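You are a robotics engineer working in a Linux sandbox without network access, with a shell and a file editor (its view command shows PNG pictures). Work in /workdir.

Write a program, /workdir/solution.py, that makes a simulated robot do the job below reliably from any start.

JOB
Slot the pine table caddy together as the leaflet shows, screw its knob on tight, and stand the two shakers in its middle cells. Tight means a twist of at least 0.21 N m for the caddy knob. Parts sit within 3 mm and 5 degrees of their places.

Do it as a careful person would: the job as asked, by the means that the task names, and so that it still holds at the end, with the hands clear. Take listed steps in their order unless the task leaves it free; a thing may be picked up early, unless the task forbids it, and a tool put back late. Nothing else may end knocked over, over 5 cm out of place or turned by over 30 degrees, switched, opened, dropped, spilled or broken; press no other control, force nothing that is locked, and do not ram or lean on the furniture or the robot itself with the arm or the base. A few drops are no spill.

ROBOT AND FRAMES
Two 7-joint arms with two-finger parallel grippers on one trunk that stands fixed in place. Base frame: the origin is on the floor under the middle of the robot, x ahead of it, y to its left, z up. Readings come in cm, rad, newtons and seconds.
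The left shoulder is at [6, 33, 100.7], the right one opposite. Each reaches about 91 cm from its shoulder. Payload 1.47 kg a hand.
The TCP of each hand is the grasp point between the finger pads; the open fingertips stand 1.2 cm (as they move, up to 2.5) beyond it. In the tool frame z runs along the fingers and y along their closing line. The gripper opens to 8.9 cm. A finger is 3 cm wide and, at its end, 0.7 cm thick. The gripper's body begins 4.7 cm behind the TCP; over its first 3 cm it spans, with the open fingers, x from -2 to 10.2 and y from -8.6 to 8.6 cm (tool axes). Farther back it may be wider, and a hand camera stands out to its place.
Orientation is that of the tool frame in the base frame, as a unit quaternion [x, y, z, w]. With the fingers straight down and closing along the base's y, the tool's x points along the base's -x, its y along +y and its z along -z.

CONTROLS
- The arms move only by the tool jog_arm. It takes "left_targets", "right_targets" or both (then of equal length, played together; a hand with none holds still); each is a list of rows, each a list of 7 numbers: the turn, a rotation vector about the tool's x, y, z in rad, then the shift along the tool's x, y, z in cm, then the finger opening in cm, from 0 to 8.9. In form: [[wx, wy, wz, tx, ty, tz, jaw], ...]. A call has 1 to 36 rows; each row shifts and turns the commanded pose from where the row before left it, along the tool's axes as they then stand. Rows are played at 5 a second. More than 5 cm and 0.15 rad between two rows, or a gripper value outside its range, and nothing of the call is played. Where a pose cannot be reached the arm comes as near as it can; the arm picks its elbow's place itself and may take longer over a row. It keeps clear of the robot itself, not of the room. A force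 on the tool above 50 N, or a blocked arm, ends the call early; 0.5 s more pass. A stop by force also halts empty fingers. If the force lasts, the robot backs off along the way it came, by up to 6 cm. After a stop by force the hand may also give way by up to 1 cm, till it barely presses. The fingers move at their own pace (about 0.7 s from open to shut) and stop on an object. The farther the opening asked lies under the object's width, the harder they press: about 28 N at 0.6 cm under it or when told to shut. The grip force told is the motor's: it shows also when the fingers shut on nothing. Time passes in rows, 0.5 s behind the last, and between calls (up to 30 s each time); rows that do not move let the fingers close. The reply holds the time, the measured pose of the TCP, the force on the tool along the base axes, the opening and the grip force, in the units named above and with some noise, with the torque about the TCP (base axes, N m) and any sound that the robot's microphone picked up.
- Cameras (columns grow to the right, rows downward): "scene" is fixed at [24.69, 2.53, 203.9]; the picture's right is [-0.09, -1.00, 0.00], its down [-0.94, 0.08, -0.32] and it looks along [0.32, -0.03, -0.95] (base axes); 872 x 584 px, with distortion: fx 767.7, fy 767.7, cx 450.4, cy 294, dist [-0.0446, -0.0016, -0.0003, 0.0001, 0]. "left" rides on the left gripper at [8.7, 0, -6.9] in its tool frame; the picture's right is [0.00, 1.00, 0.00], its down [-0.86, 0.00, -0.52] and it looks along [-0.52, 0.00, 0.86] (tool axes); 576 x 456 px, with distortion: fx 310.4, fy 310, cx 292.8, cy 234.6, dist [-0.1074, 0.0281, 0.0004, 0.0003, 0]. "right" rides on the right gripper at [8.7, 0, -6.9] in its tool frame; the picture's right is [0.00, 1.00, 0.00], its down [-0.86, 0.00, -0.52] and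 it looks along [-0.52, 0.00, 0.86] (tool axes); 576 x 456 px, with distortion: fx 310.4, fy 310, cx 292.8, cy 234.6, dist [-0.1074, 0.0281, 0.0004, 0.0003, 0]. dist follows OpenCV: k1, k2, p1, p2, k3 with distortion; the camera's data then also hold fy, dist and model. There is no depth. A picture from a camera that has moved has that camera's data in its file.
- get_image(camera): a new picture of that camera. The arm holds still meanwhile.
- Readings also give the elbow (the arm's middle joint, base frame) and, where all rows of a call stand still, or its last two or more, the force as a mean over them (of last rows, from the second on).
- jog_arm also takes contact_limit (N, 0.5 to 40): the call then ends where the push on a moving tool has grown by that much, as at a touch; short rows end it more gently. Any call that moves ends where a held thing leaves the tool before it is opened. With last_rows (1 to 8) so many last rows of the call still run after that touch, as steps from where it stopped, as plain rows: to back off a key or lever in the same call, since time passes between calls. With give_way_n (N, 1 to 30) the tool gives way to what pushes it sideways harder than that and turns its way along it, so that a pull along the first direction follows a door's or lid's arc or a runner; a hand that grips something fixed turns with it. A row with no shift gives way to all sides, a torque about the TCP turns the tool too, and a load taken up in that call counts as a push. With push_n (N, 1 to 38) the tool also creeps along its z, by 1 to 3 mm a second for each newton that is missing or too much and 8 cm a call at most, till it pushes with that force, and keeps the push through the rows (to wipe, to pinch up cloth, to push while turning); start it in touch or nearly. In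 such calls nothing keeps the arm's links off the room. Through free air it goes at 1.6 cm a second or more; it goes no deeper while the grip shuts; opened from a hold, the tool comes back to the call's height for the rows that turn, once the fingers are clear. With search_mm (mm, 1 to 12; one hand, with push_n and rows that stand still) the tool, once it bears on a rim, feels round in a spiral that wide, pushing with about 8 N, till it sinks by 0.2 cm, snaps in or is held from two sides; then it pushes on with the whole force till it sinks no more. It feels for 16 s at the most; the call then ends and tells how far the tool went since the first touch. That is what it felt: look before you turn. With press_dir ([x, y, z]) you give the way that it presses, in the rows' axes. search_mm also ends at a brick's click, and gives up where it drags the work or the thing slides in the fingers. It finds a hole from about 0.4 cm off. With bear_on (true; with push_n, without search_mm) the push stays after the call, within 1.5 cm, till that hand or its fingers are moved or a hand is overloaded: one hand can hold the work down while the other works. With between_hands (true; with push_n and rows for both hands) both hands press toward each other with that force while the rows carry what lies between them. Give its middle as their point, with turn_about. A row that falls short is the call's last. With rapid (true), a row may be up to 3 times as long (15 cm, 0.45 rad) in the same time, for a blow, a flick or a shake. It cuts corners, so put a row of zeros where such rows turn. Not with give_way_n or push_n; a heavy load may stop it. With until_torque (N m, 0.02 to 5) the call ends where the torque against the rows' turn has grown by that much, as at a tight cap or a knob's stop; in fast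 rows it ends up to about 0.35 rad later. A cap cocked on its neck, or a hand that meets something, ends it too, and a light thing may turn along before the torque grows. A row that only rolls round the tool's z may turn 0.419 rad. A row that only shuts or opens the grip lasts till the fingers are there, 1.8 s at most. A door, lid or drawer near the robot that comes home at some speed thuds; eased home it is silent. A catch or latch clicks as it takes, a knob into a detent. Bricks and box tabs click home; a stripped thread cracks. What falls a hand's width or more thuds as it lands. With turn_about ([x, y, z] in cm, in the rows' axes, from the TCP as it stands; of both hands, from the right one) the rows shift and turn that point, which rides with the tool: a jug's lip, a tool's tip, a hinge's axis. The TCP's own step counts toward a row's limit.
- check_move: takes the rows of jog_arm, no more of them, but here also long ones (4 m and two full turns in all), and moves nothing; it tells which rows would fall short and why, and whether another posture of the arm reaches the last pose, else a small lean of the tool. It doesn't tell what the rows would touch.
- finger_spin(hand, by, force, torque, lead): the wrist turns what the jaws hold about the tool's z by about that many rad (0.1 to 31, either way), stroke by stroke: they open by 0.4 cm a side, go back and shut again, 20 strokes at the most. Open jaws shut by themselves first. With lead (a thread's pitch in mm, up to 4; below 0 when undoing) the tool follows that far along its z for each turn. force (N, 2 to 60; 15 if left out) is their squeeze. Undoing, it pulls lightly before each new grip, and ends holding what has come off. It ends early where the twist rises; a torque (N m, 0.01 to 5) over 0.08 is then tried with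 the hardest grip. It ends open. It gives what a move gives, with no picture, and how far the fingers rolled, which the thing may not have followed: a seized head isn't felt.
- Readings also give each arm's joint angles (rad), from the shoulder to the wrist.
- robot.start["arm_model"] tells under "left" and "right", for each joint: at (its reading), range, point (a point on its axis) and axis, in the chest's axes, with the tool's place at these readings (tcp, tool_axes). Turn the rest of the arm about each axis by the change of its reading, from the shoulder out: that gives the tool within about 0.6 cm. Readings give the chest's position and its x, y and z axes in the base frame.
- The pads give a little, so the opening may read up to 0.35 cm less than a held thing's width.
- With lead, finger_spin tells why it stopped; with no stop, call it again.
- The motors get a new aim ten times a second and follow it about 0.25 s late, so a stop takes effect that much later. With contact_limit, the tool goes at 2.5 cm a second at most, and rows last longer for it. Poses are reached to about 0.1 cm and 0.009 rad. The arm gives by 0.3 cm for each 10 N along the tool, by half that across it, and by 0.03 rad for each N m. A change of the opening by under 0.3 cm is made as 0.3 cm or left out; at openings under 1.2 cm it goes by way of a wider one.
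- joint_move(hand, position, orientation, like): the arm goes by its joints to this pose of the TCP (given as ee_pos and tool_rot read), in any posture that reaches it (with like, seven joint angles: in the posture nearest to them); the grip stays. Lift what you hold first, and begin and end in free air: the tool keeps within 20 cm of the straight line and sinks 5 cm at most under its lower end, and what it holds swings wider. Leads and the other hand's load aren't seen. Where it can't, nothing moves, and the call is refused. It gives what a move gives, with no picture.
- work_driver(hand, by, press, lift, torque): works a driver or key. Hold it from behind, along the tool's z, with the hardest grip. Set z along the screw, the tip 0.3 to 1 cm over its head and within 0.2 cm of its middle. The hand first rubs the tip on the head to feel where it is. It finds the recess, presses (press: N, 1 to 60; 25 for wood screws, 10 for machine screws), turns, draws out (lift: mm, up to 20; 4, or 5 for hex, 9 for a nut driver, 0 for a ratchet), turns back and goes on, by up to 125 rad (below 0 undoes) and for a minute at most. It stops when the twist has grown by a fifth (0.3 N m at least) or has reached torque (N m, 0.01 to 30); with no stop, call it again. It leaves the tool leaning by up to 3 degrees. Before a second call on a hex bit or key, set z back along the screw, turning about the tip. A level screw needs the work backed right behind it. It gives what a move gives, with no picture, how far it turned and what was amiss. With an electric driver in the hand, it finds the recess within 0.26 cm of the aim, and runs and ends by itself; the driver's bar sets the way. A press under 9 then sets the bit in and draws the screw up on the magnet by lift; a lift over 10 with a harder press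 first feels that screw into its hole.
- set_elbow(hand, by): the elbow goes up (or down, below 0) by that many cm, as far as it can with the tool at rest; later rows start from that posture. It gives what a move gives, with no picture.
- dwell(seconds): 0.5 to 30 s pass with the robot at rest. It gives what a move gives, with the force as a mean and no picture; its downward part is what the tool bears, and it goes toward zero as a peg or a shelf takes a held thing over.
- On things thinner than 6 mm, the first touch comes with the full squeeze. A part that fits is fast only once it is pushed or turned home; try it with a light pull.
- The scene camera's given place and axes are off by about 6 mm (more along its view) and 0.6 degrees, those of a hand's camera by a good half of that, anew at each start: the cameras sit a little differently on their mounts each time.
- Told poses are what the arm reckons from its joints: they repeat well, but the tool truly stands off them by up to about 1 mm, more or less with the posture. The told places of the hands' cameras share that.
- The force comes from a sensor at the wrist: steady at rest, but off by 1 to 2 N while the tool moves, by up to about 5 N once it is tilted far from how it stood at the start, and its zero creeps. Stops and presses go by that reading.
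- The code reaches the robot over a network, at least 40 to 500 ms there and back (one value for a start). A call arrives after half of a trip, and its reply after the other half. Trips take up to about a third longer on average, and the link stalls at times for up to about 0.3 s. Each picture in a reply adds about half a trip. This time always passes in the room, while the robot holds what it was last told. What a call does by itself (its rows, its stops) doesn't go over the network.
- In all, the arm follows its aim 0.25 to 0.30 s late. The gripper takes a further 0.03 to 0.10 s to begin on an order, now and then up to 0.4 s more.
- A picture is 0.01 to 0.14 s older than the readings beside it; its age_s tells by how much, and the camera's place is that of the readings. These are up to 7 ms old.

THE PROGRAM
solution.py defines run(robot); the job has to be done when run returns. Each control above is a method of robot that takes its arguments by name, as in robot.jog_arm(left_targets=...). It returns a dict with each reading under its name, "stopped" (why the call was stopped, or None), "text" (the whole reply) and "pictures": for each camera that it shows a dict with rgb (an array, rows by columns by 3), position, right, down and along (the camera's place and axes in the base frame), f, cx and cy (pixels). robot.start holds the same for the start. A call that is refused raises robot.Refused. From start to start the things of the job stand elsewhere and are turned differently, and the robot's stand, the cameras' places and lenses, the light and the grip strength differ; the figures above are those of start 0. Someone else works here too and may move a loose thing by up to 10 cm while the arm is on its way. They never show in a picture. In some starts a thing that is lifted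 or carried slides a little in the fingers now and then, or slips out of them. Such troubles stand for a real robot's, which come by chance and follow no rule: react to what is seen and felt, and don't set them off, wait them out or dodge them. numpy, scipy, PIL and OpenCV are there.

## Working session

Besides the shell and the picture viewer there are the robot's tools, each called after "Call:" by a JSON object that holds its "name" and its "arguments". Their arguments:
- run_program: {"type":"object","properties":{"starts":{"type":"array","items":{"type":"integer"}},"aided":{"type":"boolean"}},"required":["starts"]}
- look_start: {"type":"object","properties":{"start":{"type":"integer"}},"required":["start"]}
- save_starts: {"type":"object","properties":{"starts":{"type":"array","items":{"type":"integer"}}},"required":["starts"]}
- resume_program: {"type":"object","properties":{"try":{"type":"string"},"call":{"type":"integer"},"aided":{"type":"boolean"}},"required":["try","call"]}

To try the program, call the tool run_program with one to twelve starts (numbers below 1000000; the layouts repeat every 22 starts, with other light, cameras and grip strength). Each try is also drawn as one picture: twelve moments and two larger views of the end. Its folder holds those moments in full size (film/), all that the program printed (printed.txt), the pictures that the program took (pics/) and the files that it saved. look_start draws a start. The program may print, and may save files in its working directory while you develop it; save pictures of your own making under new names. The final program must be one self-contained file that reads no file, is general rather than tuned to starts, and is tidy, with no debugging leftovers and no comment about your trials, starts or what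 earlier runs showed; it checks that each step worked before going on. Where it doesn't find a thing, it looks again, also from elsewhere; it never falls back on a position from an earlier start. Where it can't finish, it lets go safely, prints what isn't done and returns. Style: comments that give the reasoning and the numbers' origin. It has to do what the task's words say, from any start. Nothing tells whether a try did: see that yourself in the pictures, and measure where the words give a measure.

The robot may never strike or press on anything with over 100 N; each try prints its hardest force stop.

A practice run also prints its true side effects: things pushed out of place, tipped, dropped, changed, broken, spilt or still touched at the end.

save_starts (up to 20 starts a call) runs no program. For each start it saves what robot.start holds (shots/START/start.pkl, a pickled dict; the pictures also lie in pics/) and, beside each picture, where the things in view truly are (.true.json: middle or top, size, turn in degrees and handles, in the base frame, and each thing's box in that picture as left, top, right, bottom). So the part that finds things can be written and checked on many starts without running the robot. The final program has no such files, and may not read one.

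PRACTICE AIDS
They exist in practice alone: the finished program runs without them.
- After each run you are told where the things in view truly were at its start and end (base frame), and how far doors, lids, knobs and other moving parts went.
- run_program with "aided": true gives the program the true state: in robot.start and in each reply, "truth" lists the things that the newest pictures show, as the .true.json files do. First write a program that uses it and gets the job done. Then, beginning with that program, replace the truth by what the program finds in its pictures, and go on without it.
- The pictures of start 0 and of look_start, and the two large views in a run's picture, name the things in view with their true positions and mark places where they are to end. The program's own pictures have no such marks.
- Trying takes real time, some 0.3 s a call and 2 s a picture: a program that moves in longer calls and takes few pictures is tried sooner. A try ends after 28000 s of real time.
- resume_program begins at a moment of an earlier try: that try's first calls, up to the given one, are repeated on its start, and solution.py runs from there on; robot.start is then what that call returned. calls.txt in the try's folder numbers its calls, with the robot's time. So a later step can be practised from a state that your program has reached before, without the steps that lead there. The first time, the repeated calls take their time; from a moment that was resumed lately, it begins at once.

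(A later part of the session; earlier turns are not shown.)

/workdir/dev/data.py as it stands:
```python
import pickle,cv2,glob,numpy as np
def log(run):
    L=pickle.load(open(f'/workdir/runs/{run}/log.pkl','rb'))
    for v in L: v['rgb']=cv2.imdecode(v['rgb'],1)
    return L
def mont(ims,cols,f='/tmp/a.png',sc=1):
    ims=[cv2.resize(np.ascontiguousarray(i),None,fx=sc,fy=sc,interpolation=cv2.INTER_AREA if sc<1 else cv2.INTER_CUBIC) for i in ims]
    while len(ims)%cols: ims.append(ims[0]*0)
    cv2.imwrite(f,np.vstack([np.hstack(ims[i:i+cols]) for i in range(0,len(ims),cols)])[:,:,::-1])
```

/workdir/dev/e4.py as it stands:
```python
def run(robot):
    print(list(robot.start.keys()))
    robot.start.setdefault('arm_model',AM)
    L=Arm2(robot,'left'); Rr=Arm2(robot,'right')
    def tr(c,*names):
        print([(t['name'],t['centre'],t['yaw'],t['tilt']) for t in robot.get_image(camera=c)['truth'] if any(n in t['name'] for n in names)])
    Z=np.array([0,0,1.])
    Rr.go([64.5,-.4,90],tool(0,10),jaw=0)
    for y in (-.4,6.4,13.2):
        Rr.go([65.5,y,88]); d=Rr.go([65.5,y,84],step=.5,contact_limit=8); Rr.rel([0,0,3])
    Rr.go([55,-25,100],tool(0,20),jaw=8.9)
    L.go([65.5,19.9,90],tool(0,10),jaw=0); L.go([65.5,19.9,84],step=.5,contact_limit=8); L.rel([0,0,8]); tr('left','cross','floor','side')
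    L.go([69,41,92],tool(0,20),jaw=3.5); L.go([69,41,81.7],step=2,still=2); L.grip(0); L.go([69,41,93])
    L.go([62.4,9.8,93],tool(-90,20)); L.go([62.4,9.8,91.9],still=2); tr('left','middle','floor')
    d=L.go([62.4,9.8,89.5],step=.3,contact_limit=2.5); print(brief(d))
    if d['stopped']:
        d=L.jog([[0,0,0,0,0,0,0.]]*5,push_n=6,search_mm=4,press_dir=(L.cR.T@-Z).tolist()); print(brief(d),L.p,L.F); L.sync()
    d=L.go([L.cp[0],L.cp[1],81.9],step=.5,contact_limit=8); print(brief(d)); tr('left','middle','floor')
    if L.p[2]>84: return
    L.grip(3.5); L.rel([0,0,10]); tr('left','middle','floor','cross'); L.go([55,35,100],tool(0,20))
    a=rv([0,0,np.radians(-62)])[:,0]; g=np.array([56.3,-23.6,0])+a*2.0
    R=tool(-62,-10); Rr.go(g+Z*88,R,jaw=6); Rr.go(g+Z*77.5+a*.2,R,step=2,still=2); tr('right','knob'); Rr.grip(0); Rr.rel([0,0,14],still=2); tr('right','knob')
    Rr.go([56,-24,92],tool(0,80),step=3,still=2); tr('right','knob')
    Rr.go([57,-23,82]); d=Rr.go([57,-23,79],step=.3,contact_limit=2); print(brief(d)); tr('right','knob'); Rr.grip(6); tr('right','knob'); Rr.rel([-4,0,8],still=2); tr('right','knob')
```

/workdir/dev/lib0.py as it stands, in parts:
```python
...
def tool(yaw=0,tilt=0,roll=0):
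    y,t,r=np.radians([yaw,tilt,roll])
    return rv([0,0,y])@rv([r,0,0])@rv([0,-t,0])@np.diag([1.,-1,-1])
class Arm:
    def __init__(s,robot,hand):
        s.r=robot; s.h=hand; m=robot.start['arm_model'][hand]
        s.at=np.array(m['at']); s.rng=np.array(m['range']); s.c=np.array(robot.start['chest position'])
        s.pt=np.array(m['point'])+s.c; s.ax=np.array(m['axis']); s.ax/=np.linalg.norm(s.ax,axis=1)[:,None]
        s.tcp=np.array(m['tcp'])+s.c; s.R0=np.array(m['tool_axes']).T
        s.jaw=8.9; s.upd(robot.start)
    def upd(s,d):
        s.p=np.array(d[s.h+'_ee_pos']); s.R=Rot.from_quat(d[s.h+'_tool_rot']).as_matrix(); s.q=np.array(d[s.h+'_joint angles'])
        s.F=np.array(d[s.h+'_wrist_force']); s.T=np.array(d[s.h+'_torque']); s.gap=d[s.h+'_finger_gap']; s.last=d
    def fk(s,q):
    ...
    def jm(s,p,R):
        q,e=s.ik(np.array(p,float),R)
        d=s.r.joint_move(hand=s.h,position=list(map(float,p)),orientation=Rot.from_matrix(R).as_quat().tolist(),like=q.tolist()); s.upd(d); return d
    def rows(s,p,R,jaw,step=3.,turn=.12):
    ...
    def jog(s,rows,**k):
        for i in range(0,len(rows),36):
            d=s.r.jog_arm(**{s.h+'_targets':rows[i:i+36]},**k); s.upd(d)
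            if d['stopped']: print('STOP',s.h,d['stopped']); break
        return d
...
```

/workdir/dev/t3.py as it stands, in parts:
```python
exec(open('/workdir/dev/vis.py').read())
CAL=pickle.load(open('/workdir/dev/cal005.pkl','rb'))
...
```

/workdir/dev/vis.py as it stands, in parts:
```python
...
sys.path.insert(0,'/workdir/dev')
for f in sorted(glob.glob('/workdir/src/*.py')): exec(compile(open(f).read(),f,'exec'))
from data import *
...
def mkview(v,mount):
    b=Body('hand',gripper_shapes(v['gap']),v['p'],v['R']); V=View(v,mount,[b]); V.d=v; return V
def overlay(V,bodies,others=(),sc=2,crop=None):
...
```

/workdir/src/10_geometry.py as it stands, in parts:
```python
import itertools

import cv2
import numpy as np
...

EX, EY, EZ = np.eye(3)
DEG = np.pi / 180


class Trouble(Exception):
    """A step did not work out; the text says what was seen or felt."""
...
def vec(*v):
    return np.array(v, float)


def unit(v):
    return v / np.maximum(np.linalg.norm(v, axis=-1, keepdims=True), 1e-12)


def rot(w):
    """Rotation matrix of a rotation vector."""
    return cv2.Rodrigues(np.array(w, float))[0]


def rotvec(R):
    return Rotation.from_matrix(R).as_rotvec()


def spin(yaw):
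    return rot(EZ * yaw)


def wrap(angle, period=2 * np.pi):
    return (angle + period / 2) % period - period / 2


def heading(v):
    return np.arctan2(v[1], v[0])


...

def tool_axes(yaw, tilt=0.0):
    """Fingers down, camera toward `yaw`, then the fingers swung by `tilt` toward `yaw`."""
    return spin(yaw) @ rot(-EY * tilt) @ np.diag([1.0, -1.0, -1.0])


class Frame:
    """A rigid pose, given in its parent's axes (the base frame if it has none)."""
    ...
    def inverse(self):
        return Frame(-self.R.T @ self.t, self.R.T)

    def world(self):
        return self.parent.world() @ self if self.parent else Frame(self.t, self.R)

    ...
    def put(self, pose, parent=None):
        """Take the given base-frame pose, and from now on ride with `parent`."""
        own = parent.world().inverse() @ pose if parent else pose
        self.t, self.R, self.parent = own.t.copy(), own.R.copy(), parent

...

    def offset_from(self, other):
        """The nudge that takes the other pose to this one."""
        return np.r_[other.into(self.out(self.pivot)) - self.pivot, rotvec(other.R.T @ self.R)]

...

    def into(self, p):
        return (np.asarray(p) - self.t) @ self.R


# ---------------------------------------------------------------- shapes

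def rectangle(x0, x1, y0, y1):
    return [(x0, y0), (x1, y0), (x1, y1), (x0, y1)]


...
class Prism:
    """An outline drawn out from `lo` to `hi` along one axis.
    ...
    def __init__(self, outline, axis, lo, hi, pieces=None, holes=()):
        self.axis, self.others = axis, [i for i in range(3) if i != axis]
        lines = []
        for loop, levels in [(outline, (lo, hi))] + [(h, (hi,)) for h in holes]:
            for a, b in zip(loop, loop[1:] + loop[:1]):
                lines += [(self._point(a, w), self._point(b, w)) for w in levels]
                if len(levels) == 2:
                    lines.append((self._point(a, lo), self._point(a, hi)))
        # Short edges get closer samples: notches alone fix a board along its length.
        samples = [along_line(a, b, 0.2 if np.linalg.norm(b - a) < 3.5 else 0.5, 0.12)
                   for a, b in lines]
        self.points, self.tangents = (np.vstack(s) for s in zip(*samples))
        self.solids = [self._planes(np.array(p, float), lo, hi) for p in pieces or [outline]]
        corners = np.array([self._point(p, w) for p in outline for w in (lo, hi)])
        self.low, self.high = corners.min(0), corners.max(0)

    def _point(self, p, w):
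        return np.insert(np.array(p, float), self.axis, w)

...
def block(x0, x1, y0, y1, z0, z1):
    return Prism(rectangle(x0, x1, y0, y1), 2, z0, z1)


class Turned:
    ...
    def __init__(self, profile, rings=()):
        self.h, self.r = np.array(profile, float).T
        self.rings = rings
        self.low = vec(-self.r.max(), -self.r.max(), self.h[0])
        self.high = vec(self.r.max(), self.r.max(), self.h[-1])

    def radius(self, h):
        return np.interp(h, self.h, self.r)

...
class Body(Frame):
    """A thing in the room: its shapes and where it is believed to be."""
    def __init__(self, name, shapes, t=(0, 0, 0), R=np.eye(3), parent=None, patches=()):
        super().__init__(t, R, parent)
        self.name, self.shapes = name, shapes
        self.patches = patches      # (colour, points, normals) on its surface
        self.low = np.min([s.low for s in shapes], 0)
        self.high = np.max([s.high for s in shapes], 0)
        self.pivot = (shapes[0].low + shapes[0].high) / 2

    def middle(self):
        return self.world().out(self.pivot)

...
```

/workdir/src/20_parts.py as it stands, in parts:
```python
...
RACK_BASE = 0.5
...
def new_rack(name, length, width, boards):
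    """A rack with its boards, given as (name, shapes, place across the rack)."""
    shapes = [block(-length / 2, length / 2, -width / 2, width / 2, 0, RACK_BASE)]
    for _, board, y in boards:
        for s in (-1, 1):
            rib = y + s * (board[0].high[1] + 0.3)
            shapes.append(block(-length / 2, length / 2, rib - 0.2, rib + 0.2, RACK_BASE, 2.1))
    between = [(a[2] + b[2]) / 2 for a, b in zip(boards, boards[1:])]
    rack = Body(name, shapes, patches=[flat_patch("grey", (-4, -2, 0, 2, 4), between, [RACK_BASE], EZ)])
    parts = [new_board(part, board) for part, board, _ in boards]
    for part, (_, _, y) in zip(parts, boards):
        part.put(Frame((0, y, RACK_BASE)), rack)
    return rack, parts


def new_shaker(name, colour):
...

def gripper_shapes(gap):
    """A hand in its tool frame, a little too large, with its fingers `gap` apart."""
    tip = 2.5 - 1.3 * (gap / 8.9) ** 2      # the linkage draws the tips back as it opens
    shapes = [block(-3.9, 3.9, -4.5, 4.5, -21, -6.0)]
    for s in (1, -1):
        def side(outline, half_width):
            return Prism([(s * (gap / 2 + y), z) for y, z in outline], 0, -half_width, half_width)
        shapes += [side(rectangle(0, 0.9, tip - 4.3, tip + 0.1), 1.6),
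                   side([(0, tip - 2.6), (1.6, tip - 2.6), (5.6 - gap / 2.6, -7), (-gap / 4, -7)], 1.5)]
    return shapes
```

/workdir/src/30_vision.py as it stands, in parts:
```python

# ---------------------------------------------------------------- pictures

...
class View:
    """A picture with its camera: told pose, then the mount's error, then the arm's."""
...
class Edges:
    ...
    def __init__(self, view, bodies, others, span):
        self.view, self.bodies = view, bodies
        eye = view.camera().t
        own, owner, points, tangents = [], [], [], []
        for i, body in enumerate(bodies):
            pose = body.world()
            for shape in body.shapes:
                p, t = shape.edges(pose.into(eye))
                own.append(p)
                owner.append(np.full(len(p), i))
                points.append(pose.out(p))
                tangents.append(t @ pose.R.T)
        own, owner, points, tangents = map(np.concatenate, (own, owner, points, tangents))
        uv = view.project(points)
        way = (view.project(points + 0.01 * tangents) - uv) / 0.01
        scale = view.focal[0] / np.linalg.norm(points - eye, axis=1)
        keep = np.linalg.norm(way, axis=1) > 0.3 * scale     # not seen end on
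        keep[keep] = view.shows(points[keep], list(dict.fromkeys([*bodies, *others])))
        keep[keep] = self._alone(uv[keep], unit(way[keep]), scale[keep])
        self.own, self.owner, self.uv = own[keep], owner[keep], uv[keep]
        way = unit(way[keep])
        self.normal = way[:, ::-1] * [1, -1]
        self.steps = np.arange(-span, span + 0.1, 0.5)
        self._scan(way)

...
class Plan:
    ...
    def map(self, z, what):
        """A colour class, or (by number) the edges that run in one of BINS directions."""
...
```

```bash
cd /workdir; cat runs/014_start12/printed.txt | cut -c1-300 | grep -v -e '^grip left 4' -e ^STOP | head -n 16
```

```text
go right [62.25 -2.9  88.  ] err [ 0.    0.04 -0.03] [-0.1   0.24 -0.05] F [ 0.1 -0.1 -0.9] T [ 0.12  0.01 -0.01] gap 4.0 t 449.3
go right [62.25  0.1  84.  ] err [ 0.01 -0.02 -0.02] [-0.06  0.06 -0.06] F [ 0.1 -0.7 -1.1] T [0.19 0.   0.  ] gap 4.0 t 450.7
grip right 1.41 27.9 [ 0.4 -0.2 -1.1]
[(79.7, -90.0), (87.1, 130.0)]
grip left 3.07 27.9 [-0.4  0.  -0.1]
turn 0.36 8 {} 133.8 -> -31.0 T 0.0 F [-1.   2.  -0.5] None [(79.7, -90.0), (87.0, -35.0)]
grip left 3.04 27.6 [-0.3  0.   0. ]
turn 0.36 8 {} 134.1 -> -31.3 T 0.04 F [-0.3  0.3  2.5] None [(79.7, -90.0), (87.0, 159.0)]
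grip left 3.04 28.4 [-0.2 -1.4 -0.1]
turn 0.36 8 {} 133.9 -> -31.1 T -0.01 F [-0.3  1.  -0.5] None [(79.7, -90.0), (86.9, -6.0)]
grip left 3.07 28.4 [0.  0.9 0.2]
turn 0.36 8 {} 134.1 -> -31.1 T 0.03 F [-0.5  0.9  0.1] None [(79.7, -90.0), (86.9, -171.0)]
grip left 3.07 28.1 [ 0.   0.1 -0.3]
turn 0.1 4 {} 133.8 -> 111.3 T 0.11 F [ 0.7  0.4 -0.4] None [(79.7, -90.0), (86.9, 167.0)]
turn 0.1 4 {'until_torque': 0.25} 111.3 -> 88.5 T 0.14 F [ 0.9  1.4 -0.1] None [(79.7, -90.0), (86.9, 149.0)]
turn 0.1 4 {'until_torque': 0.25} 88.5 -> 65.6 T 0.19 F [1.2 0.1 0.1] None [(79.7, -90.0), (86.9, 130.0)]
```

```bash
cd /workdir
python3 - <<'E'
import re
p='/workdir/src/10_geometry.py'; s=open(p).read()
s=s.replace('''import itertools

import cv2''','''import functools
import itertools

import cv2''')
s=s.replace('''EX, EY, EZ = np.eye(3)
DEG = np.pi / 180
''','''EX, EY, EZ = np.eye(3)
DEG = np.pi / 180
norm = np.linalg.norm
''')
s=s.replace('np.linalg.norm(','norm(')
s=s.replace('''    def offset_from(self, other):''','''    def toward(self, other, s):
        """The pose a share s of the way to the other."""
        return Frame(self.t + s * (other.t - self.t), self.R @ rot(s * rotvec(self.R.T @ other.R)))

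    def apart(self, other):
        """Distance and angle to another pose."""
        cosine = (np.trace(self.R.T @ other.R) - 1) / 2
        return norm(other.t - self.t), np.arccos(np.clip(cosine, -1, 1))

    def offset_from(self, other):''')
s=s.replace('''    def into(self, p):
        return (np.asarray(p) - self.t) @ self.R
''','''    def into(self, p):
        return (np.asarray(p) - self.t) @ self.R

    def carry(self, balls):
        """Balls (x, y, z, radius) given in this frame, in the parent's axes."""
        return np.c_[self.out(balls[:, :3]), balls[:, 3]]
''')
s=s.replace('''        self.low, self.high = corners.min(0), corners.max(0)
''','''        self.low, self.high = corners.min(0), corners.max(0)
        _, kept = np.unique(np.rint(self.points / 0.8), axis=0, return_index=True)
        self.balls = np.c_[self.points[kept], np.zeros(len(kept))]
''')
s=s.replace('''        self.high = vec(self.r.max(), self.r.max(), self.h[-1])
''','''        self.high = vec(self.r.max(), self.r.max(), self.h[-1])
        h = np.linspace(self.h[0] + 0.6 * self.r[0], self.h[-1] - 0.6 * self.r[-1], 8)
        self.balls = np.c_[0 * h, 0 * h, h, self.radius(h)]
''')
s=s.replace('''        self.pivot = (shapes[0].low + shapes[0].high) / 2
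''','''        self.pivot = (shapes[0].low + shapes[0].high) / 2
        self.balls = np.vstack([s.balls for s in shapes])   # its rough form, for keeping clear
        self.home = None            # where it belongs in the thing that it rides with
''')
open(p,'w').write(s)
for p in ('/workdir/src/30_vision.py','/workdir/src/40_scene.py'):
    s=open(p).read(); open(p,'w').write(s.replace('np.linalg.norm','norm'))
p='/workdir/src/20_parts.py'; s=open(p).read()
s=s.replace('''    for part, (_, _, y) in zip(parts, boards):
        part.put(Frame((0, y, RACK_BASE)), rack)
''','''    for part, (_, _, y) in zip(parts, boards):
        part.rack, part.slot = rack, Frame((0, y, RACK_BASE))
        part.put(part.slot, rack)
        part.home = part.slot
''')
s=s[:s.index('def gripper_shapes')]+'''OPEN = 8.9


def fingertip(gap):
    """How far the tips stand beyond the TCP: they swing on 5.5 cm links, from 1.2 to 2.5 cm."""
    return np.sqrt(5.5 ** 2 - (gap / 2 - 0.85) ** 2) - 3.0


@functools.lru_cache(None)
def hand_shapes(gap):
    """What a hand hides in pictures (tool frame), a little too large."""
    tip = fingertip(gap)
    shapes = [block(-3.9, 3.9, -4.5, 4.5, -21, -6.0)]
    for s in (1, -1):
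        finger = rectangle(0, 0.9, tip - 4.3, tip + 0.1)
        link = [(0, tip - 2.6), (1.6, tip - 2.6), (5.6 - gap / 2.6, -7), (-gap / 4, -7)]
        shapes += [Prism([(s * (gap / 2 + y), z) for y, z in outline], 0, -half, half)
                   for outline, half in ((finger, 1.6), (link, 1.5))]
    return shapes


@functools.lru_cache(None)
def hand_balls(gap):
    """A hand as balls (x, y, z, radius) in its tool frame: palm, housing, camera and fingers."""
    tip = fingertip(gap)
    balls = [(0, y, -6.7, 2.0) for y in (-2, 0, 2)] + [(0, y, -9, 2.0) for y in (-3.3, 3.3)]
    balls += [(0, 0, z, 4.3) for z in (-12, -15.5, -19, -22.5)]
    balls += [(9.4, 0, -8.1, 2.4), (6.5, 0, -11, 1.8)]
    for s in (1, -1):
        for back in np.arange(5) * 0.7:
            r = 0.38 + 0.06 * back
            balls += [(x, s * (gap / 2 + r), tip - 0.35 - back, r)
                      for x in np.linspace(r - 1.55, 1.55 - r, 4)]
        for y, back, r in ((1.1, 4.3, 1.1), (1.9, 5.4, 1.4), (2.7, 6.6, 1.5)):
            balls += [(x, s * (gap / 2 + y), tip - back, r) for x in (-0.5, 0.5)]
    return np.array(balls)
'''
open(p,'w').write(s)
s=open('/workdir/dev/vis.py').read().replace("gripper_shapes(v['gap'])","hand_shapes(round(v['gap'],1))").replace("sorted(glob.glob('/workdir/src/*.py'))","sorted(glob.glob('/workdir/src/[1-9]*.py'))"); open('/workdir/dev/vis.py','w').write(s)
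E
cat > src/50_arm.py <<'E'


# ---------------------------------------------------------------- the arms

HAND_LENGTH, WRIST_OFFSET = 24.7, 7.6   # TCP to wrist along and across the tool (arm model)
STRETCH = 63.4                          # shoulder to wrist; the elbow is straight at 64.9
CAMERA = vec(8.7, 0, -6.9)              # in the tool frame
CAMERA_TILT = 31 * DEG                  # the tool's tilt at which the camera looks straight down
ROW_TURN = 0.14                         # a row may turn 0.15 rad


class Dropped(Trouble):
    """A held thing has left the fingers."""


class Arm:
    def __init__(self, robot, side):
        self.robot, self.side, self.sign = robot, side, 1 if side == "left" else -1
        start = robot.start
        model = start["arm_model"][side]
        chest = Frame(start["chest position"], np.array(start["chest axes"]).T)
        self.q0, self.limits = np.array(model["at"]), np.array(model["range"]).T
        self.joints, self.axes = chest.out(model["point"]), unit(model["axis"] @ chest.R.T)
        self.tool0 = chest @ Frame(model["tcp"], np.array(model["tool_axes"]).T)
        self.shoulder = self.joints[0]
        self.tool, self.mount = Frame(), Frame()    # measured pose; the camera's mounting error
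        self.pinch = Frame(parent=self.tool)        # a held thing rides with this and may slide
        self.held, self.other, self.jaw = None, None, OPEN
        self.read(start)

    def read(self, reply):
        turn = Rotation.from_quat(reply[self.side + "_tool_rot"]).as_matrix()
        self.tool.put(Frame(reply[self.side + "_ee_pos"], turn))
        self.q = np.array(reply[self.side + "_joint angles"])
        self.gap = reply[self.side + "_finger_gap"]

    # -- what the arm can reach

    def forward(self, q):
        """The tool's pose and its derivatives by the joint angles."""
        link, axes, points = Frame(), [], []
        for joint, axis, angle in zip(self.joints, self.axes, q - self.q0):
            axes.append(link.R @ axis)
            points.append(link.out(joint))
            R = rot(axis * angle)
            link = link @ Frame(joint - R @ joint, R)
        pose = link @ self.tool0
        return pose, np.vstack([np.cross(axes, pose.t - points).T, np.transpose(axes)])

    def posture(self, pose):
        """Joint angles for a pose with the elbow up, or None if there are none."""
        q = vec(self.azimuth(pose.t) * self.axes[0, 2], 0.4, 0, 1.7, 0, 1.0, 0)
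        low, high = self.limits + [[0.1], [-0.1]]
        for _ in range(70):
            now, J = self.forward(q)
            miss = np.r_[pose.t - now.t, 30 * rotvec(pose.R @ now.R.T)]     # 1 rad counts as 30 cm
            if norm(miss) < 0.05:
                q[6] = wrap(q[6])
                return q if low[6] < q[6] < high[6] else None
            J[3:] *= 30
            J = J * [1, 1, 0.5, 1, 0.7, 1, 2]      # roll the tool rather than swing the elbow
            step = J.T @ np.linalg.solve(J @ J.T + 2 * np.eye(6), miss) * [1, 1, 0.5, 1, 0.7, 1, 2]
            q += step * min(1, 0.4 / np.abs(step).max())
            q[:6] = np.clip(q[:6], low[:6], high[:6])
        return None

    def azimuth(self, point):
        return heading(point - self.shoulder)

    def spare(self, pose):
        """How much farther (cm) the arm could stretch at this pose."""
        z = pose.R[:, 2]
        d = pose.t - HAND_LENGTH * z - self.shoulder
        return STRETCH - np.hypot(d @ z, norm(d - z * (d @ z)) - WRIST_OFFSET)

    def twist(self, pose):
        """About how far the last joint is from the middle of its range."""
        across = pose.R[:, 1]
        return abs(wrap(heading(vec(-across[1], across[0])) - self.azimuth(pose.t)))

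    def leaned(self, pose):
        """The pose, leaned toward the shoulder as far as it takes to bring it within reach."""
        axis = spin(self.azimuth(pose.t)) @ -EY
        for _ in range(15):
            if self.spare(pose) >= 0:
                break
            pose = Frame(pose.t, rot(axis * 2.5 * DEG) @ pose.R)
        return pose

    def balls(self, pose=None, gap=None):
        """Hand, wrist and forearm as balls in the base frame."""
        pose = pose or self.tool
        z = pose.R[:, 2]
        out = spin(self.azimuth(pose.t)) @ vec(1, 0, 1)
        wrist = pose.t - HAND_LENGTH * z - WRIST_OFFSET * unit(out - z * (out @ z))
        bend = np.sqrt(max(33 ** 2 - (norm(wrist - self.shoulder) / 2) ** 2, 0))
        elbow = (wrist + self.shoulder) / 2 + EZ * bend
        forearm = [np.r_[wrist + s * (elbow - wrist), 5.5] for s in (0, 0.25, 0.5, 0.75)]
        return np.vstack([pose.carry(hand_balls(round(self.gap if gap is None else gap, 1))), forearm])

    def load(self, pose):
        """The held thing as balls, with the tool at this pose."""
        if not self.held:
            return np.zeros((0, 4))
        return (pose @ self.in_hand()).carry(self.held.balls)

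    def in_hand(self):
        return self.pinch @ self.held

    # -- moving

    def call(self, control, **arguments):
        try:
            reply = getattr(self.robot, control)(**arguments)
        except self.robot.Refused as refusal:
            raise Trouble(f"{control} was refused: {refusal}") from None
        self.read(reply)
        self.other.read(reply)
        stopped = reply["stopped"] or ""
        if "left the tool" in stopped and control == "jog_arm":
            self.call("dwell", seconds=0.6)     # the fingers need that long to close on nothing
        for arm in (self, self.other):
            if arm.held and arm.gap < 0.25:
                lost = arm.let_go()
                lost.lost = True
                raise Dropped(f"the {lost.name} left the {arm.side} hand")
        return stopped

    def play(self, rows, **options):
        """Play rows of (turn, shift); returns why they were stopped, if they were."""
        rows = [[*map(float, row), float(self.jaw)] for row in rows]
        for first in range(0, len(rows), 36):
            stopped = self.call("jog_arm", **{self.side + "_targets": rows[first:first + 36]}, **options)
            if stopped:
                return stopped
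        return ""

    @staticmethod
    def rows(leg, pace):
        """Rows along a list of poses, starting and ending gently."""
        effort = np.cumsum([0] + [max(np.divide(a.apart(b), (pace, ROW_TURN))) + 1e-9
                                  for a, b in zip(leg, leg[1:])])
        steps = [0.5] + [1] * int(np.ceil(effort[-1] - 1.25)) + [0.5, 0.25] if effort[-1] > 0.6 else [1]
        marks = np.interp(np.cumsum(steps) / sum(steps) * effort[-1], effort, np.arange(len(leg)))
        index = np.minimum(marks.astype(int), len(leg) - 2)
        poses = [leg[0]] + [leg[i].toward(leg[i + 1], m - i) for i, m in zip(index, marks)]
        moves = [a.inverse() @ b for a, b in zip(poses, poses[1:])]
        return [np.r_[rotvec(move.R), move.t] for move in moves]

    def move(self, *legs, pace=None, **options):
        """Go through poses, or lists of poses that are passed without slowing down."""
        rows, at = [], self.tool.world()
        for leg in legs:
            leg = [at, *(leg if isinstance(leg, list) else [leg])]
            rows += self.rows(leg, pace or (3.0 if self.held else 4.5))
            at = leg[-1]
        # A row at rest lets the arm, which follows 0.3 s late, arrive before it is read.
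        return self.play(rows + [np.zeros(6)], **options)

    def go(self, *legs, **options):
        """A move through free air that has to arrive."""
        goal = legs[-1][-1] if isinstance(legs[-1], list) else legs[-1]
        stopped = self.move(*legs, **options)
        if not self.at(goal) and self.at(goal, 1.5, 6 * DEG) and "force" not in stopped:
            stopped = self.move(goal, **options)
        if not self.at(goal):
            raise Trouble(f"the {self.side} hand didn't arrive: {stopped or 'it fell short'}")

    def at(self, pose, distance=0.35, angle=1.3 * DEG):
        return np.all(np.less(self.tool.apart(pose), (distance, angle)))

    def feel(self, goal, force, pace=0.3, enough=0.0):
        """Go straight on till something resists; returns how much of the way is left.

        The force reading wavers while the tool moves, so a stop with more than `enough` of
        the way left counts only if a second try gets no farther.
        """
        way, left = unit(goal.t - self.tool.t), np.inf
        for _ in range(5):
            stopped = self.move(goal, pace=pace, contact_limit=force)
            before, left = left, (goal.t - self.tool.t) @ way
            if not stopped or left <= enough or before - left < 0.1:
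                break
        return left

    def swing_to(self, pose):
        """Go by the joints into the elbow-up posture; only for high poses in free air."""
        q = self.posture(pose)
        like = {} if q is None else {"like": q.tolist()}
        self.call("joint_move", hand=self.side, position=pose.t.tolist(),
                  orientation=Rotation.from_matrix(pose.R).as_quat().tolist(), **like)

    def wound_up(self):
        """Whether shoulder, upper arm or forearm have rolled far toward their limits."""
        return np.abs(self.q[[0, 2, 4]]).max() > 1.9

    def set_jaw(self, opening):
        self.jaw = opening
        self.play([np.zeros(6)])

    def hold(self, body, point):
        """Note that the body is in the fingers, which touch it round this point."""
        pose = body.world()
        self.pinch.put(Frame(point, self.tool.R), self.tool)
        body.put(pose, self.pinch)
        self.pinch.t[1] = 0     # the fingers have centred it
        self.held, body.home = body, None

    def let_go(self):
        body, self.held = self.held, None
        body.put(body.world())
        return body

    def look(self):
        picture = self.robot.get_image(camera=self.side)["pictures"][self.side]
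        hands = [Body("hand", hand_shapes(round(a.gap, 1)), a.tool.t, a.tool.R) for a in (self, self.other)]
        return View(picture, self.mount, hands)


def camera_pose(target, yaw, slope, distance, raised=0.0):
    """The tool pose that puts the camera `distance` from a target, seeing it `slope` from the
    vertical toward `yaw`, and `raised` above the picture's middle, clear of the fingers."""
    R = tool_axes(yaw, CAMERA_TILT + slope - raised)
    return Frame(target - distance * tool_axes(yaw, slope)[:, 2] - R @ CAMERA, R)
E
python3 - <<'E'
exec(open('/workdir/dev/vis.py').read())
class R: start=pickle.load(open('/workdir/shots/12/start.pkl','rb'))
for side in ('left','right'):
    A=Arm(R,side); print(side,A.forward(A.q)[0].apart(A.tool))
    for p,y,t in [((62,10,90),0,0),((62,0,93),0,0),((57,-23,81),0,80),((52,0,81),0,70),((69,10,81),-90*A.sign,30),((55,10,77),170,-10),((55,10,77),-120,-10),((45,48*A.sign,105),0,25),((74.5,-20,81),0,30),((48,-12*A.sign*-1,87),-45*A.sign,66)]:
        P=Frame(p,tool_axes(y*DEG,t*DEG)); t0=time.time(); q=A.posture(P); print(p,y,t,'spare %.1f twist %.2f'%(A.spare(P),A.twist(P)),None if q is None else q.round(2),'%.0fms'%(1e3*(time.time()-t0)))
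E
```

```text
left (np.float64(0.018916270447737214), np.float64(0.0014980542076890016))
(62, 10, 90) 0 0 spare 8.6 twist 0.39 [ 0.39  0.51 -0.01  1.54  0.    1.09  0.39] 2ms
(62, 0, 93) 0 0 spare 3.5 twist 0.53 [ 0.54  0.67 -0.01  1.2   0.    1.27  0.53] 2ms
(57, -23, 81) 0 80 spare 6.2 twist 0.83 [ 1.43  1.18 -0.6   1.29 -1.36  0.77  2.39] 4ms
(52, 0, 81) 0 70 spare 27.5 twist 0.62 [ 1.29  0.53 -0.44  2.22 -2.03  0.81  2.85] 5ms
(69, 10, 81) -90 30 spare 7.1 twist 1.22 [ 0.09  0.81  0.17  1.42  0.52  0.88 -1.69] 2ms
(55, 10, 77) 170 -10 spare 20.9 twist 2.88 [ 0.41  0.45  0.03  2.12 -0.15  0.41 -2.74] 3ms
(55, 10, 77) -120 -10 spare 17.1 twist 1.66 [ 0.51  0.52 -0.02  1.95 -0.26  0.68 -1.4 ] 2ms
(45, 48, 105) 0 25 spare 28.7 twist 0.37 [-0.42 -0.51 -0.02  2.42  0.23  0.84 -0.56] 2ms
(74.5, -20, 81) 0 30 spare -6.7 twist 0.66 None 29ms
(48, 12, 87) -45 66 spare 40.3 twist 0.32 [ 0.33 -0.02 -0.01  2.66  2.48  0.73 -2.82] 5ms
right (np.float64(0.07902256198584849), np.float64(0.0025059991258167477))
(62, 10, 90) 0 0 spare -1.1 twist 0.65 [ 0.66  1.06 -0.01  0.61  0.01  1.47  0.65] 3ms
(62, 0, 93) 0 0 spare 3.5 twist 0.53 [ 0.54  0.67 -0.01  1.2   0.    1.27  0.53] 2ms
(57, -23, 81) 0 80 spare 33.6 twist 0.19 [ 0.73  1.02 -0.36  2.43  0.44 -1.5   0.4 ] 4ms
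(52, 0, 81) 0 70 spare 27.5 twist 0.62 [ 1.29  0.53 -0.44  2.22 -2.03  0.81  2.85] 5ms
(69, 10, 81) 90 30 spare 0.7 twist 0.97 [ 0.41  1.11  0.16  0.91  0.4   0.92 -1.32] 3ms
(55, 10, 77) 170 -10 spare 8.4 twist 2.25 [ 0.76  0.78 -0.    1.52 -0.2   0.75 -2.07] 3ms
(55, 10, 77) -120 -10 spare 9.7 twist 2.81 [ 0.74  0.75 -0.04  1.6   0.14  0.63  2.7 ] 4ms
(45, -48, 105) 0 25 spare 28.7 twist 0.37 [-0.42 -0.51 -0.02  2.42  0.23  0.84 -0.56] 2ms
(74.5, -20, 81) 0 30 spare 12.4 twist 0.19 [ 0.28  0.7  -0.11  1.73 -0.2   0.2   0.4 ] 2ms
(48, -12, 87) 45 66 spare 40.3 twist 0.32 [ 0.33 -0.02 -0.01  2.66  2.48  0.73 -2.82] 5ms
```

```bash
cd /workdir; ls; ls src dev runs; wc -l src/*.py dev/*.py
```

```text
dev
pics
runs
shots
solution.py
src
start0
dev:
am12.py
cal005.pkl
cam0.py
data.py
e1.py
e2.py
e3.py
e4.py
e5.py
e6.py
e7.py
lib0.py
mont.py
summ.py
t1.py
t2.py
t3.py
vis.py

runs:
003_start12
004_start12
005_start0
005_start1
005_start11
005_start17
005_start18
005_start2
005_start21
005_start5
005_start9
006_start12
007_start12
008_start12
009_start12
010_start12
011_start12
012_start12
013_start12
014_start12

src:
10_geometry.py
20_parts.py
30_vision.py
40_scene.py
50_arm.py
  290 src/10_geometry.py
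  148 src/20_parts.py
  347 src/30_vision.py
  131 src/40_scene.py
  224 src/50_arm.py
    1 dev/am12.py
   19 dev/cam0.py
    9 dev/data.py
   32 dev/e1.py
   32 dev/e2.py
   28 dev/e3.py
   24 dev/e4.py
   17 dev/e5.py
   22 dev/e6.py
   20 dev/e7.py
   75 dev/lib0.py
    9 dev/mont.py
    8 dev/summ.py
   35 dev/t1.py
   15 dev/t2.py
   19 dev/t3.py
   24 dev/vis.py
 1529 total
```

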